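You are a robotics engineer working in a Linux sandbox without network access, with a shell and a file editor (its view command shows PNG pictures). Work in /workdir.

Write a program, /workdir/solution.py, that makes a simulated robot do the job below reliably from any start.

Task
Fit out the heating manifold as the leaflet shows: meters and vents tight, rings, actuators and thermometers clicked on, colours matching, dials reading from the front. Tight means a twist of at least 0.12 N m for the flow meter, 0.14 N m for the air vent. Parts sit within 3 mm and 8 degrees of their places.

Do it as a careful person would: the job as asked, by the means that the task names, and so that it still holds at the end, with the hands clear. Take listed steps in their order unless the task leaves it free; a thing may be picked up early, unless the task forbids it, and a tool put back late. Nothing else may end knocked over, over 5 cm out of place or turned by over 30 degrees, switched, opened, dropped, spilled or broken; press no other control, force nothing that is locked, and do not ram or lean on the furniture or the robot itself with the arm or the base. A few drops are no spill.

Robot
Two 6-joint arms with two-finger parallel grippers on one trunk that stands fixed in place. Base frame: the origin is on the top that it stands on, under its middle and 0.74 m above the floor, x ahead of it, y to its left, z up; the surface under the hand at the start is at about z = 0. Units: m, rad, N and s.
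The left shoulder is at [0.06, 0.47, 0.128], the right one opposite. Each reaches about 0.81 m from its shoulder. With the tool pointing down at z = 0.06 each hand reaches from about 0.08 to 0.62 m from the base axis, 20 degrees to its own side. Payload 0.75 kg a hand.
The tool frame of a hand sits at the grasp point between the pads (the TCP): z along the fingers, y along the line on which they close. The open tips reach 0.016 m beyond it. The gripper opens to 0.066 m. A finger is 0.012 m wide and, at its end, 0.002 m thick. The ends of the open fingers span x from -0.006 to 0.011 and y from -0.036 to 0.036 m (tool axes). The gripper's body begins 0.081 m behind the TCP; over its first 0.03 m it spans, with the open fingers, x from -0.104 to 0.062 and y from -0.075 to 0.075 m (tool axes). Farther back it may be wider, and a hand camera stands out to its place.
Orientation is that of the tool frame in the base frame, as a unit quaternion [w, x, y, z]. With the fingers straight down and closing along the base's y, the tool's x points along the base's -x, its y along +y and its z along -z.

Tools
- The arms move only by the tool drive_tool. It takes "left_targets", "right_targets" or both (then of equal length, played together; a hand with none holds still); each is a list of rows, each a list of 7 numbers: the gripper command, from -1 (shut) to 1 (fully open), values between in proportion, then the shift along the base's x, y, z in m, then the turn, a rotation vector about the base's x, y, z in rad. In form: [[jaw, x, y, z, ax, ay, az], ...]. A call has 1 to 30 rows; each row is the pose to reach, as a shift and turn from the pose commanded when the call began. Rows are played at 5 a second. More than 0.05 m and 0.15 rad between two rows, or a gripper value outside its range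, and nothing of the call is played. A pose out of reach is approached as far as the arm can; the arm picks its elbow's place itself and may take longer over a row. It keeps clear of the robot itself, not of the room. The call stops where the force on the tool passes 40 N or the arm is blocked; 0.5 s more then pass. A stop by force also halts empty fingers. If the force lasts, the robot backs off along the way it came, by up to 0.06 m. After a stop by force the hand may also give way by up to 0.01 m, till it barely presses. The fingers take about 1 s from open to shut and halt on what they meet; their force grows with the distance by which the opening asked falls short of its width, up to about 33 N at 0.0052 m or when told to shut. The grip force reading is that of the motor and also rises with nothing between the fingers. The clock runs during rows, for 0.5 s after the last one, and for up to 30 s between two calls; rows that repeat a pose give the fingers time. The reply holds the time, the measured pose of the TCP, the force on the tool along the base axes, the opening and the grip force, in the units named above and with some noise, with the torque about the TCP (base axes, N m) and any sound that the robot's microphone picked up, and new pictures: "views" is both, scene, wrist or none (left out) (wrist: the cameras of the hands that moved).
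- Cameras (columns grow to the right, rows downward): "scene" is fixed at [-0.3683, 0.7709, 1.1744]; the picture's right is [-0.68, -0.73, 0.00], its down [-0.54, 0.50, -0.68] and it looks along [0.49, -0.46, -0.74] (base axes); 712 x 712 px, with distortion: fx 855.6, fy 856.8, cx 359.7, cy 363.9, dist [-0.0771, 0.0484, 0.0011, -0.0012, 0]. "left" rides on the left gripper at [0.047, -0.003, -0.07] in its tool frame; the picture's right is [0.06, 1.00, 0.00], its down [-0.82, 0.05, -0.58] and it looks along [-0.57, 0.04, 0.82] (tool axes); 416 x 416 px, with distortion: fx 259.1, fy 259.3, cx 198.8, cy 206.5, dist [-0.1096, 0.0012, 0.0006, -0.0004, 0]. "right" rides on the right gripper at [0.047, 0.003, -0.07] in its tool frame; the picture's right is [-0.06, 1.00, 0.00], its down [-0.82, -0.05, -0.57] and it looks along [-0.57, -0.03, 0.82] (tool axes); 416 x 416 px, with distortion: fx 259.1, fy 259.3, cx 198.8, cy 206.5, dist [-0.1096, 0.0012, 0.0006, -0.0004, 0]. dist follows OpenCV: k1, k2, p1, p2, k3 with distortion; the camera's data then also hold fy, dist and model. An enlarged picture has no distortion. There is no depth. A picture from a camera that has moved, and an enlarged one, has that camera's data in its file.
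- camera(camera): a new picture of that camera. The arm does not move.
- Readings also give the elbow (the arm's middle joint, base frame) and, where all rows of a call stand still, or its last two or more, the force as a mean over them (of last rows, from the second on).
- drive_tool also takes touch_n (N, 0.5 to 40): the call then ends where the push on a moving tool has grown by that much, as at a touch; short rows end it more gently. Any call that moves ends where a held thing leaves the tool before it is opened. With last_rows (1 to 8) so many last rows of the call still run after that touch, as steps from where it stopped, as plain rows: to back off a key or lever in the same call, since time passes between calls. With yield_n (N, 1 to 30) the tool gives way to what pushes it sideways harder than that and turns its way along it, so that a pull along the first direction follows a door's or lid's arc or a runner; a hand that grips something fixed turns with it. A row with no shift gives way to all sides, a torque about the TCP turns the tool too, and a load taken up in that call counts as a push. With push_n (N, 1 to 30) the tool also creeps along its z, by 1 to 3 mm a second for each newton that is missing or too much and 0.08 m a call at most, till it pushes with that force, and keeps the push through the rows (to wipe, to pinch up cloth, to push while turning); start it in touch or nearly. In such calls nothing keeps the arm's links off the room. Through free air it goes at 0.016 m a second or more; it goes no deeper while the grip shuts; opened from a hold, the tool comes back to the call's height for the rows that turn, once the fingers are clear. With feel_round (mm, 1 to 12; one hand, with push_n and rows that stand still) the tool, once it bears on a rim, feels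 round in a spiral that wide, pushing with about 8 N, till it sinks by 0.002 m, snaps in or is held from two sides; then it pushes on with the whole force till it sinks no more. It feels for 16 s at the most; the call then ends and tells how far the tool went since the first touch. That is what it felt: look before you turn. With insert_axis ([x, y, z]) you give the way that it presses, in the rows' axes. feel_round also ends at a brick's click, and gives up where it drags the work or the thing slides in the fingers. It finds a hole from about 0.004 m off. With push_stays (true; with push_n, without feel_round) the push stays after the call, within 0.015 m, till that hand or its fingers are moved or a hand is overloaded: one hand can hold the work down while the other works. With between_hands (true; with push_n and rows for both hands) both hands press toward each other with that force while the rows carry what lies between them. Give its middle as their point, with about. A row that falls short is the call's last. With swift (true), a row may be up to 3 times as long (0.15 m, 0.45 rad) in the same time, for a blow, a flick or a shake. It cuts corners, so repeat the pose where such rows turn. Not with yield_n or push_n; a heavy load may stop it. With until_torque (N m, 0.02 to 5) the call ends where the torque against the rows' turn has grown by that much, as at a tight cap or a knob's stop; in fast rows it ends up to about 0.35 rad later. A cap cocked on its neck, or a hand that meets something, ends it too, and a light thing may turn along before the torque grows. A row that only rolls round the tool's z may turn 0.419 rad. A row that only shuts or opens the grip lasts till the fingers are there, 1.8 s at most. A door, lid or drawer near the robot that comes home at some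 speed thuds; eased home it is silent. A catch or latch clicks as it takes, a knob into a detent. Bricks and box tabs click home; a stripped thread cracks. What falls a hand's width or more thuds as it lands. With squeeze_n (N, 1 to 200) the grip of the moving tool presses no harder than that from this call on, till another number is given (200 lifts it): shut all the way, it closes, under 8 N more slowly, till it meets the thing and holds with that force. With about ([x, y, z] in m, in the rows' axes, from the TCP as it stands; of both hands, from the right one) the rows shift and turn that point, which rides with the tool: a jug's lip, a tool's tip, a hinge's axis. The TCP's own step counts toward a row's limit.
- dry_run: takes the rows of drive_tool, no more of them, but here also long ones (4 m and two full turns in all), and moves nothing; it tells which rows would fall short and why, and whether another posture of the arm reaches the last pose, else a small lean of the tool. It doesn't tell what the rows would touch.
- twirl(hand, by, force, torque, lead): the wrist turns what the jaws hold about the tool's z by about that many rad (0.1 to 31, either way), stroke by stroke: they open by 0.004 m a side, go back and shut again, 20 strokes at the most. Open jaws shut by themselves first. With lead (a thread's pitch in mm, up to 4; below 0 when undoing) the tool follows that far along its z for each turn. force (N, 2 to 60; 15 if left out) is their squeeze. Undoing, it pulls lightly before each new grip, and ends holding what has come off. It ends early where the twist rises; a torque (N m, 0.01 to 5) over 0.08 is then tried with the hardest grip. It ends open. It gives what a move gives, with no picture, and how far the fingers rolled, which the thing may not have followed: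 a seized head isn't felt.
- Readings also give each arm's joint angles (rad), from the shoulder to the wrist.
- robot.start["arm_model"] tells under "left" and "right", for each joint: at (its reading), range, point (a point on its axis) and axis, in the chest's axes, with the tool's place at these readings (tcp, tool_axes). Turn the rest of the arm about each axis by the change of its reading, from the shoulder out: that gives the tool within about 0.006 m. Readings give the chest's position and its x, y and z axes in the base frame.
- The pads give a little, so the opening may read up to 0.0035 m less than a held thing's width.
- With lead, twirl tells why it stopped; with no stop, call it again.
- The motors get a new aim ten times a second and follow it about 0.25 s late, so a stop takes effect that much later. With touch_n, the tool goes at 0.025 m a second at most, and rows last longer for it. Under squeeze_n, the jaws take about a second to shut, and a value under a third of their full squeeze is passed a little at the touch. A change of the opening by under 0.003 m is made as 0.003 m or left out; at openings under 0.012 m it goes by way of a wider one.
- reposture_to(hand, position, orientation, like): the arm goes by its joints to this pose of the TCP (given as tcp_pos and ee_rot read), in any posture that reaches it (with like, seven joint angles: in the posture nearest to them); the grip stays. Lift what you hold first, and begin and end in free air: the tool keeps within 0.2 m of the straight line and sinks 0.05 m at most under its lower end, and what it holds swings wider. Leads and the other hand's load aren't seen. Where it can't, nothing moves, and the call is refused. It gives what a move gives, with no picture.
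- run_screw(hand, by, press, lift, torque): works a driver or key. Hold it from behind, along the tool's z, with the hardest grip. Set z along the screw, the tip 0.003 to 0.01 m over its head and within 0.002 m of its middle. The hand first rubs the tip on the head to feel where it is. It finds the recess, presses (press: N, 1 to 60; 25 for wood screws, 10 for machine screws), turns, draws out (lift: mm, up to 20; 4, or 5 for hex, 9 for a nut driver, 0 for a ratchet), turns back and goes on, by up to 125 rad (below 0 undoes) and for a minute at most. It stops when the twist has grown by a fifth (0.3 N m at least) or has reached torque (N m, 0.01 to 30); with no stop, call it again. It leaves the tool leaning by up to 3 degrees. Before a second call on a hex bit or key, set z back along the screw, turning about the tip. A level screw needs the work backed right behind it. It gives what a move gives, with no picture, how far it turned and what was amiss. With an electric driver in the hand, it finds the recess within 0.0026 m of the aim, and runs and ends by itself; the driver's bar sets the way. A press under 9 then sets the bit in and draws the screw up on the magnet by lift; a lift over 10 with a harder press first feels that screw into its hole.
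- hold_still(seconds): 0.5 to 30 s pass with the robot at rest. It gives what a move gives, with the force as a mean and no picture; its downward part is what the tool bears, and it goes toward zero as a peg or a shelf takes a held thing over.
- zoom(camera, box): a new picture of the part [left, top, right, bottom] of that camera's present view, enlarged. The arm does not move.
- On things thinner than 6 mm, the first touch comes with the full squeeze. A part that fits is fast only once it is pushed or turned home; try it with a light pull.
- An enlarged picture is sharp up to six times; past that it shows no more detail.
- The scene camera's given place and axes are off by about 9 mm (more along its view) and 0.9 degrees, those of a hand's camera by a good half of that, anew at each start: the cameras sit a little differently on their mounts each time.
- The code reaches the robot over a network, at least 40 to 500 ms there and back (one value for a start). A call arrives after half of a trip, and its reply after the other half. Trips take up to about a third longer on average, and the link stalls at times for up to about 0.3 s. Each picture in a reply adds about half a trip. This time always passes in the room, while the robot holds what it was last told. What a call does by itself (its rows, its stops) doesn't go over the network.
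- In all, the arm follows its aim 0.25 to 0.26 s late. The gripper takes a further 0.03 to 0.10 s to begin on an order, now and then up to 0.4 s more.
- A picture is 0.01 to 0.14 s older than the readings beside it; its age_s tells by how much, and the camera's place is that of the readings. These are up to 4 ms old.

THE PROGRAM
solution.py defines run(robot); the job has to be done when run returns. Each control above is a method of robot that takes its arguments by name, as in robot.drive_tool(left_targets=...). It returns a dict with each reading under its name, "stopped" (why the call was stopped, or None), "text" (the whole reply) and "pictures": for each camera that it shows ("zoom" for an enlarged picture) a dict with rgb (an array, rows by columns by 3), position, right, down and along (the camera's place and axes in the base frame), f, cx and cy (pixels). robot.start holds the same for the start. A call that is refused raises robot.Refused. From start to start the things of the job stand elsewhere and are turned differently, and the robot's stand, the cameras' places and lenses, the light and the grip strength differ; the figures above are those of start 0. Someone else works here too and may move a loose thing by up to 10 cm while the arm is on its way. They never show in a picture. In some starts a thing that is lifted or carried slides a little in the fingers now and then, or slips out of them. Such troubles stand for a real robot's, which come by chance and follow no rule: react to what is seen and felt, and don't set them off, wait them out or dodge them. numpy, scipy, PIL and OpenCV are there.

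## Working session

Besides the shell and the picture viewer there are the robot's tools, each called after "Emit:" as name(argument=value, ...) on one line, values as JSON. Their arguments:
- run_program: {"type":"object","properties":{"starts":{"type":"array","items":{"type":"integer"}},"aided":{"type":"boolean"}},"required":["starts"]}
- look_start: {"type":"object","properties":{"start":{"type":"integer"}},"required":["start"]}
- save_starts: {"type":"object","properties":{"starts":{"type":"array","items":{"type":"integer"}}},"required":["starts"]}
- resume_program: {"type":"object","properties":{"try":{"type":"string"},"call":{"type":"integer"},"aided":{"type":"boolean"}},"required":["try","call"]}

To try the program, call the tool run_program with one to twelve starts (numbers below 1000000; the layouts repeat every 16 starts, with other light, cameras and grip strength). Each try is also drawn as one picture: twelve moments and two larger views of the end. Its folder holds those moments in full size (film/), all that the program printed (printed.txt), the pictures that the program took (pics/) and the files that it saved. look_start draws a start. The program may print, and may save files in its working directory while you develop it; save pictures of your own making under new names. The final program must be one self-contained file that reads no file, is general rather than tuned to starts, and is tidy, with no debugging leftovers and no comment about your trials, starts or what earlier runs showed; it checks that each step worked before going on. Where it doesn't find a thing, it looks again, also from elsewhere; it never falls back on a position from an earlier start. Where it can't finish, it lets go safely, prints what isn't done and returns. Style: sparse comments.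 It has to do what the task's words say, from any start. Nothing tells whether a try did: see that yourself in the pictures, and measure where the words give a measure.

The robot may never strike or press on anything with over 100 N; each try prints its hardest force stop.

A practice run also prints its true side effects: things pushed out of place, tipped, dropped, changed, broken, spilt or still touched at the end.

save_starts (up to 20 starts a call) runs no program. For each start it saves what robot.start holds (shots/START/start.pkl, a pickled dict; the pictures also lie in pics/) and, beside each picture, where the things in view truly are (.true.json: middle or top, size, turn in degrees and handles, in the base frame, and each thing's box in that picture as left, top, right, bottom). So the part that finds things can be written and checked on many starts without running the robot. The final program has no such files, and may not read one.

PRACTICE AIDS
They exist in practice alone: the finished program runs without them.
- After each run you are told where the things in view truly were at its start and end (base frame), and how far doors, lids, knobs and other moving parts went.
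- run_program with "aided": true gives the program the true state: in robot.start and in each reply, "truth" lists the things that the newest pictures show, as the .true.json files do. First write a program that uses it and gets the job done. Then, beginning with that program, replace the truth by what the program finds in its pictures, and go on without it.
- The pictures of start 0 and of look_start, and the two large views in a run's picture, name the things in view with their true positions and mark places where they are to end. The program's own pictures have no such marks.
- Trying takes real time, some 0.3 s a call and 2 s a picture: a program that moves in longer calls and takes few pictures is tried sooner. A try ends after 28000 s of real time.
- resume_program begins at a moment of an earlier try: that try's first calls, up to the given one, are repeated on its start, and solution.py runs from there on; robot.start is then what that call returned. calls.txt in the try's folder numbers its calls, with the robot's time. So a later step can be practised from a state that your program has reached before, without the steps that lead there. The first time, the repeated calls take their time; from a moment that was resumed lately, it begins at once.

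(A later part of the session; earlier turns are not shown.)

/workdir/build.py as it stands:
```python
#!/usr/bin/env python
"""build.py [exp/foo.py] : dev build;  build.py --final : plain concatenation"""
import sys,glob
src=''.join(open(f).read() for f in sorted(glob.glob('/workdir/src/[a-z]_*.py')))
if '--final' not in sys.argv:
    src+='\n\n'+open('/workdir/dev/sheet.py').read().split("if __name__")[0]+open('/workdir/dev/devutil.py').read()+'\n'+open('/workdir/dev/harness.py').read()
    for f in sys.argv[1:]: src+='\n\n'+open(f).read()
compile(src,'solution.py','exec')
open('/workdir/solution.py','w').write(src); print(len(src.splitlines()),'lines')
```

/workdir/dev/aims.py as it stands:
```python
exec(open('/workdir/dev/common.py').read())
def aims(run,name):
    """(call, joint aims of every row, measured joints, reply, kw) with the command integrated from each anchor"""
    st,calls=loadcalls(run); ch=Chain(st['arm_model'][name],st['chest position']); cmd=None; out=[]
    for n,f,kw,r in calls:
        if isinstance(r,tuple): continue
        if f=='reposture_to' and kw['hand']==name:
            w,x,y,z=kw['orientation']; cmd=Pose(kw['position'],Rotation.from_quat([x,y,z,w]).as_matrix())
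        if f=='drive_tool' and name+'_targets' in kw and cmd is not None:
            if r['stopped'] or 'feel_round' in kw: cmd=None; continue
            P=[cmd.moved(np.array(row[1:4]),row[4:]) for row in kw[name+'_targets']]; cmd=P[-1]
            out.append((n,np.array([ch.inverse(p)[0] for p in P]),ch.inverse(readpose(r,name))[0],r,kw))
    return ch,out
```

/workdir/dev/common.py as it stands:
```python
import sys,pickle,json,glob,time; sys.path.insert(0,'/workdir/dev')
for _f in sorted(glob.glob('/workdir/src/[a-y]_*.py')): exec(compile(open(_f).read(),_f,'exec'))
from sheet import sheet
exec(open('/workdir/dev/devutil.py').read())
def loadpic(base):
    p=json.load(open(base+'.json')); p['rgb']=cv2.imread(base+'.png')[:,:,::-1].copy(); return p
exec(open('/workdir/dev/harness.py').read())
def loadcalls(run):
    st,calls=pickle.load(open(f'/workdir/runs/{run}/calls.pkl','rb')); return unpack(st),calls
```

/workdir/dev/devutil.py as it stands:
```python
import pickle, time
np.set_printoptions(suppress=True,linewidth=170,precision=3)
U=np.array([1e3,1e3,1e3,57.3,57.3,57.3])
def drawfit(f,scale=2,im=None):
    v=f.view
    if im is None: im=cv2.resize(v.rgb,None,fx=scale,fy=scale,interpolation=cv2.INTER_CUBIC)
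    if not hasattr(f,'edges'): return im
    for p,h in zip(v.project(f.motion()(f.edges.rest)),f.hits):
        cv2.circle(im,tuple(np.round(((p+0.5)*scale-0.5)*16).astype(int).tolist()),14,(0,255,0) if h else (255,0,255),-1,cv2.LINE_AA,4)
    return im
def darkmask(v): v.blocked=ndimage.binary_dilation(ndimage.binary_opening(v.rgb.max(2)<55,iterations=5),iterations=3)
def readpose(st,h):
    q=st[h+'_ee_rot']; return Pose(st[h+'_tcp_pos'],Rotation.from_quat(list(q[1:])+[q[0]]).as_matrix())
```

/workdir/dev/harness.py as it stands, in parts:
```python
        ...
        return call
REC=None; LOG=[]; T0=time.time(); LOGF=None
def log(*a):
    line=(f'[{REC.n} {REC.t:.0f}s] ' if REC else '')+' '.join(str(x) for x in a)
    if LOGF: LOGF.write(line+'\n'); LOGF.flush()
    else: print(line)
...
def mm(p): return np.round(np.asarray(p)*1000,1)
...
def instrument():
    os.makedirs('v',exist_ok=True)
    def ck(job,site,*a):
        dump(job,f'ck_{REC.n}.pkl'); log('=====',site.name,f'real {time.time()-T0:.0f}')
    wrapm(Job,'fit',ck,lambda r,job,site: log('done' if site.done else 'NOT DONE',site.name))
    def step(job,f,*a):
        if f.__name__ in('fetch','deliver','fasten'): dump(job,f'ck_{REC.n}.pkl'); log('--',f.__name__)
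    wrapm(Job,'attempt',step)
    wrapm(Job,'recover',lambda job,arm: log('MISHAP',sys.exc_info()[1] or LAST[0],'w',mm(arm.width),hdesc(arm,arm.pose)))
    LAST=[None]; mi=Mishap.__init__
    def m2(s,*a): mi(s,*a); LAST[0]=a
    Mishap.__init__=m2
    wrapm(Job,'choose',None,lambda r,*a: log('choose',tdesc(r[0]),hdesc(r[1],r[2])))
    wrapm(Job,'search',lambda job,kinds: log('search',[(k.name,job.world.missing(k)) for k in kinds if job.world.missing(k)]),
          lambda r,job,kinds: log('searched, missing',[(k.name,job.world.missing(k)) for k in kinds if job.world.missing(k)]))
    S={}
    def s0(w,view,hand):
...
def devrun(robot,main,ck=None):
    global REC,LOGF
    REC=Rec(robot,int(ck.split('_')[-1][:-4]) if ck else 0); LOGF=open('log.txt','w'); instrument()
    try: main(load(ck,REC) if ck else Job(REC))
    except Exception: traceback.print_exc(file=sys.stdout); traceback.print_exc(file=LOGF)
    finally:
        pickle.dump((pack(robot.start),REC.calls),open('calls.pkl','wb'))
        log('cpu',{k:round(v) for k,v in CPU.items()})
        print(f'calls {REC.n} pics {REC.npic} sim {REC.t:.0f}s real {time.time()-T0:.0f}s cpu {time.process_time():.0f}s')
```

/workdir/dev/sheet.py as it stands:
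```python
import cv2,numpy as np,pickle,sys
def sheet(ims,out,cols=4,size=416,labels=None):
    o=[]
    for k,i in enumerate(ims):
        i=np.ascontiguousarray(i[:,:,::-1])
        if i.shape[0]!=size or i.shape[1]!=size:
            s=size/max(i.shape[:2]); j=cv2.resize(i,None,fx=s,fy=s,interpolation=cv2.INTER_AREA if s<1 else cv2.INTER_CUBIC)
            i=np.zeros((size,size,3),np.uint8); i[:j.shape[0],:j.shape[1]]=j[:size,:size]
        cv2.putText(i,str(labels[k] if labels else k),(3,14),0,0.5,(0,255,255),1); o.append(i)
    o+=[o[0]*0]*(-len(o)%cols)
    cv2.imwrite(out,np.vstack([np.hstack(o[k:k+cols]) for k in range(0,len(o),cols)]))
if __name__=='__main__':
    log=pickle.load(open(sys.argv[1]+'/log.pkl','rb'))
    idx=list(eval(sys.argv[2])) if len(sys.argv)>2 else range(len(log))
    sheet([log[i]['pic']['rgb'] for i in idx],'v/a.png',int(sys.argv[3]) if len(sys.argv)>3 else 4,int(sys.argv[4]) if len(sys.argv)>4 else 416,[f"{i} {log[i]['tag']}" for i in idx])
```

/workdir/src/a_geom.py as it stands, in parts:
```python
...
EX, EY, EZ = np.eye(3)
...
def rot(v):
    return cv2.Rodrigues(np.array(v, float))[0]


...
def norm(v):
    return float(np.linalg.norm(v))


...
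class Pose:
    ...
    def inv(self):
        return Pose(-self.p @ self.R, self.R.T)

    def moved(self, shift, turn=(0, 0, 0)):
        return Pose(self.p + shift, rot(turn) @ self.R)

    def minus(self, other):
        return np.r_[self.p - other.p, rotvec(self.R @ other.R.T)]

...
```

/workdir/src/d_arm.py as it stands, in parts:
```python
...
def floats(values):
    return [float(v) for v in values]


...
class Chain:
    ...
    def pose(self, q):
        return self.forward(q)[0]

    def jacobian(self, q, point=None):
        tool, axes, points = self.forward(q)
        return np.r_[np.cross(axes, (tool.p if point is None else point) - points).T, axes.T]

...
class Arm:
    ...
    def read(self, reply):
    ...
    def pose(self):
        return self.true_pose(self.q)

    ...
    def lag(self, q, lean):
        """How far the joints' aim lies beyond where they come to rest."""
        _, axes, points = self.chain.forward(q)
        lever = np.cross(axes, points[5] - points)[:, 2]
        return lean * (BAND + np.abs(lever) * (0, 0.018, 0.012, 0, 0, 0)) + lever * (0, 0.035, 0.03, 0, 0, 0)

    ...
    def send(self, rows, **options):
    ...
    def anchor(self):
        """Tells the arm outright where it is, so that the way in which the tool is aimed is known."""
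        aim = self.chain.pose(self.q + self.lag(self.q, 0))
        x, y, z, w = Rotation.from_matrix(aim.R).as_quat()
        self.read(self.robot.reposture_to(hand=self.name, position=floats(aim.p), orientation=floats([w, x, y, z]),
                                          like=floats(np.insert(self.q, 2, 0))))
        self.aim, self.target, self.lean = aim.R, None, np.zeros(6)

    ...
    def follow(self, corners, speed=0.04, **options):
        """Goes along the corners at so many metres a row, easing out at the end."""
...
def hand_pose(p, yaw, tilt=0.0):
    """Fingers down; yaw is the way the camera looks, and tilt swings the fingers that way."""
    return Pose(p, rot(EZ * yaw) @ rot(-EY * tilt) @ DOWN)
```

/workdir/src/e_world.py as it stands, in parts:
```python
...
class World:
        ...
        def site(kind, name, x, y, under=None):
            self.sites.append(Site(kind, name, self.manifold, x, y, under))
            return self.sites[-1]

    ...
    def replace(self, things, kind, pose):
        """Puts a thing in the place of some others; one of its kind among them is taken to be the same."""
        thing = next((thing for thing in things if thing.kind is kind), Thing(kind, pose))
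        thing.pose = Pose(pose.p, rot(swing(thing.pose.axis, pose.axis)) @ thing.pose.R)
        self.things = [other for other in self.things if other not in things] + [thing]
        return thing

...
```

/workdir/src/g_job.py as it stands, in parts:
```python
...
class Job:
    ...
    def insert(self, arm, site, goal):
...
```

```bash
cd /workdir; export OMP_NUM_THREADS=1 OPENBLAS_NUM_THREADS=1; python - <<'E'
exec(open('/workdir/dev/aims.py').read())
rows=[]
for run in ('021_start11','021_start0'):
  for name in('left','right'):
    ch,A=aims(run,name); prev=None
    for n,a,q,r,kw in A:
        if prev is not None and n==prev[2]+1:
            Ji=np.linalg.inv(ch.jacobian(a[-1])); g=norm(Ji[4,:3])
            still=np.abs(np.array(kw[name+'_targets'])[:,1:]).max()<1e-5
            rows.append((n,g,(a[-1]-q)[4],(a[-1]-prev[0])[4],(q-prev[1])[4],len(a),still,(a[-1]-q)[3],norm(Ji[3,:3]),r['t']-prev[3],(prev[0]-prev[1])[4],(a[-1]-(a[-2] if len(a)>1 else prev[0]))[4]))
        prev=a[-1],q,n,r['t']
x=np.array(rows); print(len(x))
for lo,hi in((0,4),(4,5),(5,6),(6,8),(8,20)):
    y=x[(x[:,1]>lo)&(x[:,1]<hi)]
    if len(y): print(lo,hi,len(y),'e4 sd mrad',(y[:,2].std()*1e3).round(1),'mean',(y[:,2].mean()*1e3).round(1),'in mm',((y[:,2]/y[:,1]).std()*1e3).round(2),'corr prev',np.corrcoef(y[:,2],y[:,10])[0,1].round(2),'corr step',np.corrcoef(y[:,2],np.sign(y[:,3]))[0,1].round(2),'still dq4',(y[y[:,6]>0,4]*1e3).round(1)[:14])
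im=np.full((400,1200,3),255,np.uint8); y=x[x[:,1]>5]
for r in y:
    cv2.circle(im,(int(200+np.clip(r[3]/r[1]*1e3*30,-195,195)),int(200-r[2]/r[1]*1e3*60)),2,(0,0,0),-1)
    cv2.circle(im,(int(600+r[10]/r[1]*1e3*60),int(200-r[2]/r[1]*1e3*60)),2,(0,0,255) if r[6] else (0,0,0),-1)
    cv2.circle(im,(int(1000+np.clip(r[11]/r[1]*1e3*60,-195,195)),int(200-r[2]/r[1]*1e3*60)),2,(0,0,0),-1)
im[200]=128; im[:,200]=im[:,600]=im[:,1000]=128; im[140,::5]=im[260,::5]=0
cv2.imwrite('/workdir/v/a.png',im)
st,calls=loadcalls('021_start11'); print([c for c in calls if c[0]==468][0][3]['text'][-700:])
E
```

```text
601
0 4 327 e4 sd mrad 13.1 mean 0.8 in mm 3.55 corr prev 0.27 corr step 0.12 still dq4 [ 1.1 -0.2 -1.1 -1.4 -0.8 -7.6 -2.9  0.3 -3.9  5.1 -3.  -2.7 -3.9  3.4]
4 5 112 e4 sd mrad 30.4 mean 5.6 in mm 6.93 corr prev 0.42 corr step 0.2 still dq4 [ 4.1 -4.2 12.4 -1.9  3.5  0.1 -0.4 -0.1  2.1 -2.7 -0.4  5.   2.  -6.4]
5 6 101 e4 sd mrad 7.1 mean 0.7 in mm 1.29 corr prev 0.58 corr step 0.19 still dq4 [-10.6  -3.5   1.1  -2.3   0.6   9.1  -4.8 -14.7   9.7   2.7  -0.4 -13.1  -3.2   0.8]
6 8 32 e4 sd mrad 30.9 mean 1.6 in mm 4.76 corr prev 0.25 corr step 0.25 still dq4 [4.7]
8 20 29 e4 sd mrad 49.1 mean 14.7 in mm 5.87 corr prev 0.36 corr step 0.27 still dq4 [0.5]
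t_joint angles: [0.894, 0.456, 0.0, 1.377, 0.019, 1.314, -0.635]
left_elbow: [0.1761, 0.325, 0.3709]
right_tcp_pos: [0.2289, -0.674, 0.2486]
right_ee_rot: [-0.019, 0.444, 0.896, -0.016]
right_ft_force: [0.0, -0.8, 0.4]
right_mean force: [0.12, -0.01, -0.05]
right_ft_torque: [0.01, -0.04, 0.0]
right_gripper_width: 0.0358
right_finger_force: 0.1
right_joint angles: [-0.846, -0.295, 0.0, 1.813, -0.044, 1.646, 0.072]
right_elbow: [0.04, -0.4471, 0.432]
left joints allow a turn about the tool's z of: [2.269, -3.665]
the left tool went since the first touch: [-0.0004, -0.0001, -0.0028]
chest position: [-0.0001, -0.0001, 0.1279]
chest axes: [[1.0, 0.0, 0.0001], [0.0, 1.0, 0.0], [-0.0001, 0.0, 1.0]]
```

View /workdir/v/a.png

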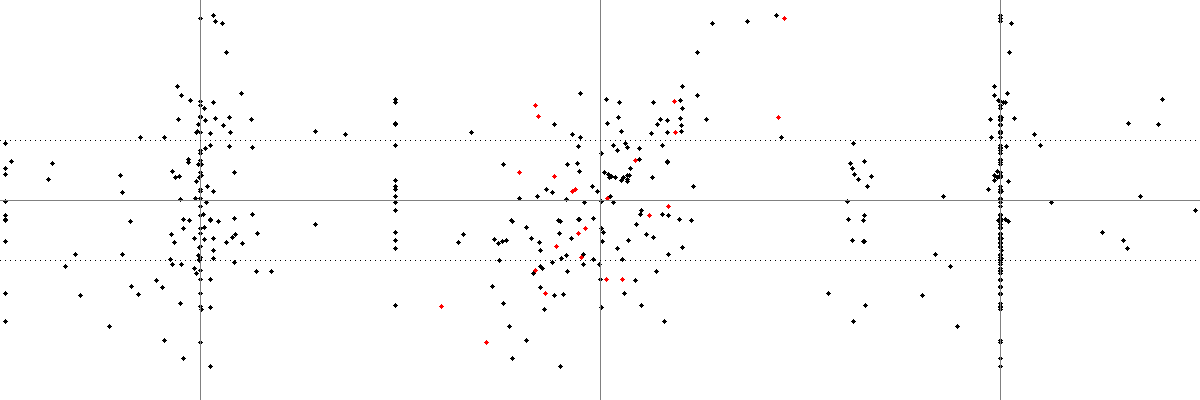

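```bash
cd /workdir; cat > exp/g1.py <<'E'
def main(job):
    a=job.arms[0]; R=job.robot; a.anchor()
    P=hand_pose([.06+.52*np.cos(.5),.47+.52*np.sin(.5),.2],.5); a.follow([hand_pose([.3,.6,.3],.5),P]); a.anchor()
    cmd=a.chain.pose(a.q+a.lag(a.q,0)); q0=a.q.copy(); p0=a.reading
    def show(tag):
        d=a.reading.minus(p0); log(tag,'dq',((a.q-q0)*1e3).round(1),'rtz',mm(rot(-EZ*.5)@d[:3]))
    def rep(p):
        x,y,z,w=Rotation.from_matrix(p.R).as_quat()
        a.read(R.reposture_to(hand='left',position=floats(p.p),orientation=floats([w,x,y,z]),like=floats(np.insert(a.q,2,0))))
    for k in range(10): a.send([np.zeros(6)]); show('A')
    for k in range(6): a.send([np.zeros(6)]*6); show('B')
    for k in range(4): a.read(R.hold_still(seconds=1)); show('H')
    for k in range(6): rep(cmd); show('C')
    for d,n in ((rot(EZ*.5)@EY,'T'),(rot(EZ*.5)@EX,'R'),(-EZ,'Z')):
        for k in range(8): cmd=cmd.moved(d*.0007); rep(cmd); show(n)
    for k in range(6): a.send([np.zeros(6)],swift=True); show('S')
def run(robot): devrun(robot,main)
E
python - <<'E'
s=open('/workdir/dev/harness.py').read()
s=s.replace("    try: main(load","    globals()['print']=lambda *a,**k: log('PRINT',*a) if not k else __import__('builtins').print(*a,**k)\n    try: main(load")
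s=s.replace("real {time.time()-T0:.0f}s cpu {time.process_time():.0f}s')","real {time.time()-T0:.0f}s cpu {time.process_time():.0f}s',*SUMMARY,file=sys.stdout)")
s=s.replace("REC=None; LOG=[];","REC=None; SUMMARY=[];")
s=s.replace("lambda r,job,site: log('done' if site.done else 'NOT DONE',site.name))","lambda r,job,site: (log('done' if site.done else 'NOT DONE',site.name),site.done or SUMMARY.append('NOT DONE '+site.name)))")
s=s.replace("log('MISHAP',sys.exc_info()[1] or LAST[0],'w'","log('MISHAP','w'")
open('/workdir/dev/harness.py','w').write(s)
E
python build.py exp/g1.py
```

```text
2121 lines
```

Emit:
run_program(starts=[0])

```text
start 0: the program ran to its end; ended at 75 s after 59 calls; force stops 0; side effects: none; picture: runs/022_start0/film.png
truly, at the start (base frame, m): lock collar middle [0.21, 0.491, 0.006], turned 7.0 degrees; lock collar middle [0.506, 0.5, 0.006], turned 38.0 degrees; lock collar middle [0.073, 0.188, 0.006], turned 140.0 degrees; lock collar middle [0.163, 0.338, 0.006], turned -123.0 degrees; flow meter middle [0.337, 0.561, 0.05], turned -77.0 degrees; valve adapter ring middle [0.129, -0.108, 0.006], turned -89.0 degrees; yellow actuator middle [0.168, -0.322, 0.021], turned -29.0 degrees; flow meter middle [0.349, 0.509, 0.05], turned -77.0 degrees; valve adapter ring middle [0.177, -0.246, 0.006], turned -111.0 degrees; green actuator middle [0.405, -0.174, 0.026], turned -85.0 degrees; flow meter middle [0.36, 0.457, 0.05], turned -77.0 degrees; valve adapter ring middle [0.328, -0.179, 0.006], turned -124.0 degrees; orange actuator middle [0.446, -0.318, 0.026], turned -118.0 degrees; flow meter middle [0.372, 0.406, 0.05], turned -77.0 degrees; valve adapter ring middle [0.25, -0.255, 0.006], turned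 -63.0 degrees; purple actuator middle [0.47, -0.181, 0.026], turned -75.0 degrees
truly, at the end (base frame, m): lock collar middle [0.21, 0.491, 0.006], turned 7.0 degrees; lock collar middle [0.506, 0.5, 0.006], turned 38.0 degrees; lock collar middle [0.073, 0.188, 0.006], turned 140.0 degrees; lock collar middle [0.163, 0.338, 0.006], turned -123.0 degrees; flow meter middle [0.337, 0.561, 0.05], turned -77.0 degrees; valve adapter ring middle [0.129, -0.108, 0.006], turned -89.0 degrees; yellow actuator middle [0.168, -0.322, 0.021], turned -29.0 degrees; flow meter middle [0.349, 0.509, 0.05], turned -77.0 degrees; valve adapter ring middle [0.177, -0.246, 0.006], turned -111.0 degrees; green actuator middle [0.405, -0.174, 0.026], turned -85.0 degrees; flow meter middle [0.36, 0.457, 0.05], turned -77.0 degrees; valve adapter ring middle [0.328, -0.179, 0.006], turned -124.0 degrees; orange actuator middle [0.446, -0.318, 0.026], turned -118.0 degrees; flow meter middle [0.372, 0.406, 0.05], turned -77.0 degrees; valve adapter ring middle [0.25, -0.255, 0.006], turned -63.0 degrees; purple actuator middle [0.47, -0.181, 0.026], turned -75.0 degrees
calls 59 pics 0 sim 75s real 46s cpu 1s
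```

```bash
cd /workdir; cat runs/022*/log.txt
```

```text
[4 7s] A dq [0. 0. 0. 0. 0. 0.] rtz [0. 0. 0.]
[5 8s] A dq [ 0.  -0.1  0.6  0.  -0.5  0. ] rtz [ 0.   0.  -0.1]
[6 9s] A dq [ 0.2 -0.5  1.1  0.  -0.7  0.2] rtz [-0.  -0.1 -0.1]
[7 10s] A dq [ 0.2 -0.6  1.7  0.  -1.1  0.2] rtz [-0.  -0.1 -0.2]
[8 12s] A dq [ 0.2 -0.6  1.7  0.  -1.1  0.2] rtz [-0.  -0.1 -0.2]
[9 13s] A dq [ 0.2 -0.7  2.3  0.  -1.6  0.2] rtz [-0.  -0.1 -0.3]
[10 14s] A dq [ 0.2 -0.7  2.3  0.  -1.6  0.2] rtz [-0.  -0.1 -0.3]
[11 15s] A dq [ 0.2 -0.7  2.3  0.  -1.6  0.2] rtz [-0.  -0.1 -0.3]
[12 16s] A dq [ 0.2 -0.9  2.9  0.  -2.   0.2] rtz [-0.  -0.1 -0.4]
[13 17s] A dq [ 0.1 -1.4  3.9  0.  -2.5  0.1] rtz [-0.1 -0.  -0.4]
[14 19s] B dq [ 0.1 -1.4  3.9  0.  -2.5  0.1] rtz [-0.1 -0.  -0.4]
[15 21s] B dq [ 0.1 -1.6  4.5  0.  -2.9  0.1] rtz [-0.1 -0.  -0.5]
[16 23s] B dq [ 0.1 -1.6  4.5  0.  -2.9  0.1] rtz [-0.1 -0.  -0.5]
[17 25s] B dq [ 0.1 -1.6  4.5  0.  -2.9  0.1] rtz [-0.1 -0.  -0.5]
[18 27s] B dq [ 0.1 -1.7  5.1  0.  -3.4  0.1] rtz [-0.1 -0.  -0.6]
[19 29s] B dq [-0.7 -1.1  4.   2.  -2.4 -0.2] rtz [-0.1 -0.  -0.6]
[20 31s] H dq [-0.7 -1.1  4.   2.  -2.4 -0.2] rtz [-0.1 -0.  -0.6]
[21 33s] H dq [-0.7 -1.1  4.   2.  -2.4 -0.2] rtz [-0.1 -0.  -0.6]
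[22 35s] H dq [-0.7 -1.2  4.6  2.  -2.9 -0.2] rtz [-0.1 -0.  -0.7]
[23 37s] H dq [-0.7 -1.2  4.6  2.  -2.9 -0.2] rtz [-0.1 -0.  -0.7]
[24 38s] C dq [-0.7 -1.2  4.6  2.  -2.9 -0.2] rtz [-0.1 -0.  -0.7]
[25 39s] C dq [-0.7 -1.2  4.6  2.  -2.9 -0.2] rtz [-0.1 -0.  -0.7]
[26 40s] C dq [-0.7 -1.2  4.6  2.  -2.9 -0.2] rtz [-0.1 -0.  -0.7]
[27 41s] C dq [-0.7 -1.2  4.6  2.  -2.9 -0.2] rtz [-0.1 -0.  -0.7]
[28 42s] C dq [-0.7 -1.2  4.6  2.  -2.9 -0.2] rtz [-0.1 -0.  -0.7]
[29 43s] C dq [-0.7 -1.2  4.6  2.  -2.9 -0.2] rtz [-0.1 -0.  -0.7]
[30 44s] T dq [-0.7 -1.2  4.6  2.  -2.9 -0.2] rtz [-0.1 -0.  -0.7]
[31 45s] T dq [-0.4  0.6  0.7  1.   3.1 -0.2] rtz [-0.7  0.  -0.5]
[32 46s] T dq [-0.5  1.8 -2.1  1.   4.7 -0.3] rtz [-0.5  0.1 -0.3]
[33 47s] T dq [-0.8 -0.4  1.8  1.5  1.  -0.5] rtz [-0.5  0.2 -0.3]
[34 48s] T dq [-2.3  0.2  0.4  1.5  1.9 -2. ] rtz [-0.4  0.9 -0.2]
[35 50s] T dq [-2.5  0.5 -0.2  1.5  2.1 -2.1] rtz [-0.4  1.  -0.2]
[36 50s] T dq [-4.3  1.5 -1.5  1.4  2.5 -3.9] rtz [-0.2  1.9 -0.3]
[37 52s] T dq [-6.1  2.  -2.5  1.4  3.  -5.8] rtz [-0.1  2.9 -0.3]
[38 53s] R dq [-6.3  2.3 -3.1  1.4  3.2 -6. ] rtz [-0.1  3.  -0.3]
[39 54s] R dq [ -6.8   2.7 -11.    2.4   6.9  -6.2] rtz [0.3 3.  1.8]
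[40 55s] R dq [ -7.2   4.6 -15.    2.4   9.   -6.6] rtz [0.5 3.2 2. ]
[41 56s] R dq [ -7.4   8.8 -22.6   2.4  12.3  -6.8] rtz [1.2 3.4 2. ]
[42 57s] R dq [ -7.8  12.8 -29.8   2.4  15.5  -7.3] rtz [1.7 3.6 2. ]
[43 58s] R dq [ -7.6  21.5 -44.5   2.4  21.6  -7. ] rtz [3.  3.5 1.8]
[44 59s] R dq [ -7.6  22.6 -46.9   2.4  22.9  -7. ] rtz [3.2 3.5 1.9]
[45 60s] R dq [ -8.3  29.4 -58.4   2.4  27.6  -7.7] rtz [4.2 3.9 1.7]
[46 61s] Z dq [ -8.5  29.9 -59.7   2.4  28.4  -7.9] rtz [4.2 4.  1.8]
[47 62s] Z dq [ -8.   27.4 -55.2   1.   23.9  -7.8] rtz [4.4 4.  1.8]
[48 63s] Z dq [ -7.7  33.  -65.9   1.5  27.2  -7.3] rtz [5.5 3.7 2. ]
[49 64s] Z dq [ -7.9  32.9 -65.2   1.5  26.5  -7.5] rtz [5.5 3.8 1.8]
[50 66s] Z dq [ -8.3  31.2 -56.5   2.   17.6  -7.9] rtz [6.1 4.  0.2]
[51 66s] Z dq [ -8.4  36.7 -48.9   1.9  12.8  -7.9] rtz [ 6.4  4.  -4.9]
[52 68s] Z dq [ -8.5  35.7 -46.5   1.9  11.3  -6.1] rtz [ 6.3  4.1 -5.1]
[53 69s] Z dq [ -8.8  32.3 -34.9   1.9   3.1  -6.4] rtz [ 6.2  4.2 -6.7]
[54 70s] S dq [ -8.9  31.5 -33.2   1.9   2.1  -6.5] rtz [ 6.1  4.3 -6.8]
[55 71s] S dq [ -9.2  31.3 -32.7   1.9   1.9  -6.8] rtz [ 6.1  4.4 -6.8]
[56 72s] S dq [ -9.   33.8 -36.8   1.4   5.5  -6.7] rtz [ 6.1  4.4 -6.9]
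[57 73s] S dq [ -9.1  33.  -35.1   1.4   4.6  -6.8] rtz [ 6.   4.5 -7. ]
[58 74s] S dq [ -9.1  33.  -35.1   1.4   4.6  -6.8] rtz [ 6.   4.5 -7. ]
[59 75s] S dq [ -9.2  32.4 -34.    1.4   4.1  -6.9] rtz [ 5.9  4.5 -7. ]
[59 75s] cpu {'way': 0}
```

```bash
cd /workdir; ls; wc -l src/*; cat src/d_arm.py
```

```text
build.py
dev
exp
old
pics
runs
shots
solution.py
src
start0
v
  256 src/a_geom.py
  232 src/b_fit.py
  125 src/c_models.py
  366 src/d_arm.py
  334 src/e_world.py
  228 src/f_plan.py
  403 src/g_job.py
 1944 total


# ---------------------------------------------------------------- the arms

JOINTS = (0, 1, 3, 4, 5, 6)
OPEN = 0.066
# Prior of the calibration: joint offsets, camera mount (shift, turn), base (shift, turn).
CALIBRATION = np.r_[0.015, 0.012, 0.015, 0.055, 0.04, 0.055, [0.005] * 3, [0.007] * 3,
                    0.022, 0.022, 0.005, 0.004, 0.004, 0.012]
BAND = np.array([0.0042, 0.002, 0.003, 0.0015, 0.001, 0.005])
STIFFNESS = np.array([60, 265, 227, 20, 70, 20])
READING_NOISE = np.r_[[0.00025] * 3, [0.0012] * 3]


class Mishap(Exception):
    """Something did not go as planned; the step has to look again."""


def floats(values):
    return [float(v) for v in values]


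def about(point, v):
    R = rot(v)
    return Pose(point - R @ point, R)


class Chain:
    """Kinematics of one arm as its motors see it."""

    def __init__(self, model, chest):
        self.axes, self.points, whole = [], [], Pose(chest)
        for j in JOINTS:
            axis, point = np.array(model["axis"][j]), np.array(model["point"][j])
            self.axes.append(whole.R @ unit(axis))
            self.points.append(whole(point))
            whole = whole * about(point, -unit(axis) * model["at"][j])
        self.tool = whole * Pose(model["tcp"], np.array(model["tool_axes"]).T)
        self.tool.R = rot(rotvec(self.tool.R))
        self.limits = np.array([model["range"][j] for j in JOINTS])
        self.shoulder, self.elbow, self.wrist = self.points[1], self.points[2], self.points[4]
        self.upper, self.fore = norm(self.elbow - self.shoulder), norm(self.wrist - self.elbow)
        self.wrist_in_tool = self.tool.inv()(self.wrist)

    def forward(self, q):
        """The tool's pose, and each joint's axis and a point on it."""
        whole, axes, points = Pose(), [], []
        for axis, point, angle in zip(self.axes, self.points, q):
            axes.append(whole.R @ axis)
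            points.append(whole(point))
            whole = whole * about(point, axis * angle)
        return whole * self.tool, np.array(axes), np.array(points)

    def pose(self, q):
        return self.forward(q)[0]

    def jacobian(self, q, point=None):
        tool, axes, points = self.forward(q)
        return np.r_[np.cross(axes, (tool.p if point is None else point) - points).T, axes.T]

    def inverse(self, pose, polish=2):
        """Elbow-up joint angles for a pose, and how far the wrist is from full stretch."""
        def elevation(v):
            return np.arctan2(v[2], v[0])

        to = pose(self.wrist_in_tool) - self.shoulder
        slack = self.upper + self.fore - norm(to)
        span = np.clip(norm(to), 0.05, self.upper + self.fore - 1e-4)
        upper = np.arctan2(to[2], np.hypot(*to[:2])) + np.arccos(
            (self.upper ** 2 + span ** 2 - self.fore ** 2) / (2 * self.upper * span))
        bend = np.arccos((span ** 2 - self.upper ** 2 - self.fore ** 2) / (2 * self.upper * self.fore))
        q = np.zeros(6)
        q[0] = np.arctan2(to[1], to[0]) * self.axes[0][2]
        q[1] = elevation(self.elbow - self.shoulder) - upper
        q[2] = wrap(elevation(self.wrist - self.elbow) - (upper - bend) - q[1])
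        rest = self.pose(q).R.T @ pose.R
        roll, pitch = self.tool.R.T @ self.axes[3], self.tool.R.T @ self.axes[4]
        frame = np.c_[roll, pitch, np.cross(roll, pitch)]
        q[3:] = Rotation.from_matrix(frame.T @ rest @ frame).as_euler("XYX")
        q[5] *= np.sign(self.axes[3] @ self.axes[5])
        for _ in range(polish if slack > 0.002 else 0):
            q += np.linalg.lstsq(self.jacobian(q), pose.minus(self.pose(q)), rcond=1e-3)[0]
        return q, slack


class Arm:
    """An arm that learns from its camera where its hand truly is, and allows for its joints' friction."""

    def __init__(self, robot, name):
        self.robot, self.name = robot, name
        self.chain = Chain(robot.start["arm_model"][name], robot.start["chest position"])
        self.forget()
        self.lean = np.zeros(6)
        self.jaw = 1.0
        self.held = self.hold = None
        self.target = None
        self.sounds = ""
        self.read(robot.start)
        self.aim = self.reading.R
        self.mount = self.reading.inv() * View(robot.start["pictures"][name]).given

    def read(self, reply):
        w, x, y, z = reply[self.name + "_ee_rot"]
        self.reading = Pose(reply[self.name + "_tcp_pos"], Rotation.from_quat([x, y, z, w]).as_matrix())
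        self.q = self.chain.inverse(self.reading)[0]
        self.width = reply[self.name + "_gripper_width"]
        self.force = np.array(reply[self.name + "_ft_force"])
        self.torque = np.array(reply[self.name + "_ft_torque"])
        self.sounds += str(reply.get("heard") or "")

    # ---- where the hand truly is

    def forget(self):
        self.error, self.error_covariance = np.zeros(18), np.diag(CALIBRATION ** 2)
        self.sightings, self.local = [], np.zeros(3)

    def base(self):
        return Pose(self.error[12:15] + self.local) * about(self.chain.shoulder, self.error[15:])

    @property
    def shoulder(self):
        return self.chain.shoulder + self.error[12:15]

    def true_pose(self, q):
        return self.base() * self.chain.pose(q + self.error[:6])

    @property
    def pose(self):
        return self.true_pose(self.q)

    @property
    def true_mount(self):
        return self.mount.moved(self.error[6:9], self.error[9:12])

    def joints_for(self, pose, polish=2):
        q, slack = self.chain.inverse(self.base().inv() * pose, polish)
        return q - self.error[:6], slack

    def allows(self, q):
        inside = np.all((q > self.chain.limits[:, 0] + 0.05) & (q < self.chain.limits[:, 1] - 0.05))
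        return inside and abs(q[3]) < 1.5 and q[4] > 0.25

    def reaches(self, pose, spare=0.007):
        q, slack = self.joints_for(pose, 0)
        return slack > spare and self.allows(q)

    def within_reach(self, pose):
        """The pose, with the fingers swung outwards as far as the arm needs to get there."""
        sideways = unit(np.cross(pose.p - self.shoulder, EZ))
        for angle in np.arange(0, 1.0, 0.01):
            swung = pose.moved(0, sideways * angle)
            if norm(swung(self.chain.wrist_in_tool) - self.shoulder) < self.chain.upper + self.chain.fore - 0.004:
                if swung.p[2] < 0.06 or self.joints_for(swung, 0)[0][4] < self.chain.limits[4, 1] - 0.04:
                    break
        return swung

    def camera_model(self, q):
        """The camera's pose and its derivative by the calibration; for q None, in the tool's frame."""
        slope = np.zeros((6, 18))
        if q is None:
            slope[:, 6:12] = np.eye(6)
            return self.true_mount, slope
        tool = self.true_pose(q)
        camera = tool * self.true_mount
        slope[:, :6] = self.chain.jacobian(q + self.error[:6], self.base().inv()(camera.p))
        slope[:, 6:12] = np.kron(np.eye(2), tool.R)
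        slope[:, 12:] = np.eye(6)
        slope[:3, 15:] = np.cross(np.eye(3), camera.p - self.chain.shoulder).T
        return camera, slope

    def calibrate(self, q, camera, covariance):
        self.sightings.append((q, camera, np.linalg.inv(covariance)))
        if len(self.sightings) > 50:
            del self.sightings[20]
        for _ in range(4 if len(self.sightings) < 12 else 1):
            normal = np.diag(CALIBRATION ** -2)
            pull = -normal @ self.error
            for q, seen, information in self.sightings:
                expected, slope = self.camera_model(q)
                miss = seen.minus(expected)
                weight = information / (1 + (miss @ information @ miss / 40 if len(self.sightings) > 8 else 0))
                normal = normal + slope.T @ weight @ slope
                pull = pull + slope.T @ weight @ miss
            self.error_covariance = np.linalg.inv(normal)
            self.error = self.error + self.error_covariance @ pull

    def fingers(self, tool=None):
        tool = self.pose if tool is None else tool
        return [(FINGERS[side], tool * Pose(side * EY * self.width / 2)) for side in (-1, 1)]

    def look(self):
        """A picture, taken again if the hand had not come to rest."""
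        for _ in range(3):
            reply = self.robot.camera(camera=self.name)
            self.sounds += str(reply.get("heard") or "")
            view = View(reply["pictures"][self.name])
            before, self.reading = self.reading, view.given * self.mount.inv()
            if norm(self.reading.minus(before) / READING_NOISE) < 2.5:
                break
        view.q = self.q = self.chain.inverse(self.reading)[0]
        view.pose = self.camera_model(view.q)[0]
        return view

    def sight(self, view, bodies, chosen, on_hand=False, focus=None):
        """Fits bodies of known place and learns from it; what error is left at the focus is allowed for locally."""
        q, self.local = None if on_hand else view.q, np.zeros(3)
        view.pose, slope = self.camera_model(q)
        noise = np.diag(READING_NOISE ** 2) * (0.2 if on_hand else 1)
        prior = slope @ self.error_covariance @ slope.T + 9 * noise
        fit = Fit(view, bodies, chosen, view.pose.p, np.linalg.cholesky(prior).T)
        spread = np.sqrt(np.trace(prior[:3, :3])) / 0.15 + np.sqrt(np.trace(prior[3:, 3:]))
        if spread > 0.03:
            fit.search((12, 8, 4) if spread > 0.06 else (5,), 7000 if spread > 0.06 else 600)
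        fit.refine((4, 3, 2, 1.5) if spread > 0.03 else (3, 1.5, 1.5))
        seen = fit.motion().inv() * view.pose
        good = fit.count > (40 if on_hand else 90) and fit.share > 0.5
        if good:
            information = np.linalg.inv(fit.covariance) - 0.999 * np.eye(6)
            unbiased = np.linalg.solve(information, np.linalg.solve(fit.covariance, fit.x))
            covariance = fit.freedom.T @ np.linalg.inv(information) @ fit.freedom
            self.calibrate(q, fit.motion(unbiased).inv() * view.pose, 3 * covariance + noise)
            if focus is not None:
                self.local = np.clip(0.7 * (focus - (self.camera_model(q)[0] * seen.inv())(focus)), -0.002, 0.002)
        view.pose = self.camera_model(view.q)[0]
        return good

    # ---- moving

    def lag(self, q, lean):
        """How far the joints' aim lies beyond where they come to rest."""
        _, axes, points = self.chain.forward(q)
        lever = np.cross(axes, points[5] - points)[:, 2]
        return lean * (BAND + np.abs(lever) * (0, 0.018, 0.012, 0, 0, 0)) + lever * (0, 0.035, 0.03, 0, 0, 0)

    def present_aim(self):
        """The joints' aim: known from the last move if the hand bears on something, else from where it rests."""
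        return self.q + self.lag(self.q, self.lean) if self.target is None else self.target

    def send(self, rows, **options):
        rows = [[self.jaw] + floats(row) for row in rows]
        reply = self.robot.drive_tool(**{self.name + "_targets": rows}, **options)
        self.read(reply)
        stopped = reply["stopped"] or ""
        last = re.search(r"in row (\d+)", stopped)
        if "measured one" in stopped or "feel_round" in options:
            self.aim, self.target, self.lean = self.reading.R, self.q, np.zeros(6)
        else:
            self.aim = rot(rows[min(int(last[1]), len(rows)) - 1 if last else -1][4:]) @ self.aim
            self.target = None if stopped else self.target
        return stopped

    def play(self, aims, jaw=None, bearing=False, **options):
        """Sends the rows for a list of joint aims."""
        self.jaw = self.jaw if jaw is None else float(np.clip(2 * jaw / OPEN - 1, -1, 1))
        miss = rotvec(self.aim @ self.chain.pose(aims[0]).R.T)
        offset = np.r_[0, 0, 0, np.linalg.lstsq(self.chain.jacobian(aims[0])[3:, 3:], miss, rcond=0.05)[0]]
        poses = [self.chain.pose(aims[0] + offset)]
        for before, q in zip(aims, aims[1:]):
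            step = self.chain.pose(q + offset).minus(poses[-1])
            count = int(max(norm(step[:3]) / 0.047, norm(step[3:]) / 0.14)) + 1
            poses += [self.chain.pose(between + offset) for between in np.linspace(before, q, count + 1)[1:]]
        self.target, stopped = aims[-1] if bearing else None, ""
        while len(poses) > 1 and not stopped:
            rows = []
            for pose in poses[1:31]:
                row = pose.minus(poses[0])
                if rows and norm(row[3:]) > 2.6:
                    break
                rows.append(row)
            poses = poses[len(rows):]
            stopped = self.send(rows, **options)
        if stopped and not bearing:
            raise Mishap(stopped)

    def roll(self, to):
        """Turns the last joint alone."""
        by = self.q[5] - to
        count = int(abs(by) / 0.41) + 1
        self.lean[5] = -np.sign(by)
        if self.target is not None:
            self.target = self.target - by * np.eye(6)[5]
        self.send([np.r_[0, 0, 0, self.aim[:, 2] * by * (k + 1) / count] for k in range(count)])

    def anchor(self):
        """Tells the arm outright where it is, so that the way in which the tool is aimed is known."""
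        aim = self.chain.pose(self.q + self.lag(self.q, 0))
        x, y, z, w = Rotation.from_matrix(aim.R).as_quat()
        self.read(self.robot.reposture_to(hand=self.name, position=floats(aim.p), orientation=floats([w, x, y, z]),
                                          like=floats(np.insert(self.q, 2, 0))))
        self.aim, self.target, self.lean = aim.R, None, np.zeros(6)

    def way(self, corners, start=None, step=0.01):
        """Joint angles along a way from corner to corner (true poses) that bends round the shoulder."""
        way, centre = [self.q if start is None else start], self.shoulder * (1, 1, 0)
        for corner in corners:
            first, last = way[-1], self.joints_for(self.within_reach(corner))[0]
            begin = self.true_pose(first)
            a, b = begin.p - centre, corner.p - centre
            turn = wrap(heading(b) - heading(a))
            b, axis = rot(-EZ * turn) @ b, rot(-EZ * turn) @ corner.axis
            count = int(max(norm(corner.p - begin.p), abs(last[5] - first[5]) / 10, norm(axis - begin.axis) / 3) / step)
            for t in np.arange(1, count + 1) / (count + 1):
                bent = Pose(a + t * (b - a), rot(t * swing(begin.axis, axis)) @ begin.R)
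                q = self.joints_for(self.within_reach(Pose(centre, rot(EZ * t * turn)) * bent), 0)[0]
                q[5] = first[5] + t * (last[5] - first[5])
                way.append(q)
            way.append(last)
        return np.array(way)

    def follow(self, corners, speed=0.04, **options):
        """Goes along the corners at so many metres a row, easing out at the end."""
        way = self.way(corners)
        steps = [self.chain.pose(b).minus(self.chain.pose(a)) for a, b in zip(way, way[1:])]
        cost = np.r_[0, np.cumsum([max(norm(s[:3]) / speed, norm(s[3:]) / 0.125, 1e-6) for s in steps])]
        marks, rate = [cost[-1]], min(0.004 / speed, 0.5)
        while marks[-1] > 1e-9:
            marks.append(max(marks[-1] - min(rate, 0.35 + 0.5 * marks[-1]), 0))
            rate = min(2 * rate, 1)
        stops = np.array([np.interp(marks[::-1], cost, way[:, j]) for j in range(6)]).T
        aims = [self.present_aim()]
        for before, q in zip(stops, stops[1:]):
            self.lean = np.clip(self.lean + (q - before) / 0.001, -1, 1)
            aims.append(q + self.lag(q, self.lean))
        self.play(aims, **options)

    def nudge(self, goal):
        """A short move in which each joint that has to turn is taken through its dead band."""
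        aims = [self.present_aim()]
        wanted = self.joints_for(goal)[0] - self.q
        turns = np.abs(wanted) > (0.0005, 0.0006, 0.0007, 0.0015, 0.0015, 0.006)
        wanted, self.lean = wanted * turns, np.where(turns, np.sign(wanted), self.lean)
        step = self.chain.jacobian(self.q) @ wanted
        count = int(max(norm(step[:3]) / 0.006, norm(step[3:]) / 0.05)) + 1
        aims += [q + self.lag(q, self.lean) for q in np.linspace(self.q, self.q + wanted, count + 1)[1:]]
        self.play(aims + aims[-1:])

    def settle(self, goal, tolerance, point=(0, 0, TIP), tries=4):
        """Nudges until a point that rides with the tool is where the goal puts it; returns the miss."""
        goal = self.within_reach(goal)
        for left in range(tries, -1, -1):
            miss = norm((goal(point) - self.pose(point)) * (1, 1, 0.6))
            if not left or miss < tolerance and norm(goal.minus(self.pose)[3:]) < 0.02:
                return miss
            self.nudge(goal)

    def bear(self, goal, force=0.0, **options):
        """Aims at a pose near by and bears straight down there, whatever holds the hand back."""
        q = self.joints_for(goal)[0]
        loaded = q - force * self.chain.jacobian(q)[2] / STIFFNESS
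        first = self.present_aim()
        self.lean = np.clip((loaded - self.q) / 0.005, -1, 1)
        last = loaded + self.lag(q, self.lean)
        count = int(norm(self.chain.pose(last).p - self.chain.pose(first).p) / 0.006) + 1
        self.play([*np.linspace(first, last, count + 1), last], bearing=True, **options)

    def feel(self):
        """Feels round for the hole that the held thing has missed."""
        self.send([np.zeros(6)] * 5, push_n=6, feel_round=3.5, insert_axis=[0, 0, -1])

    def grip(self, opening, **options):
        self.play([self.present_aim()] * 2, opening, self.target is not None, **options)


def hand_pose(p, yaw, tilt=0.0):
    """Fingers down; yaw is the way the camera looks, and tilt swings the fingers that way."""
    return Pose(p, rot(EZ * yaw) @ rot(-EY * tilt) @ DOWN)
```

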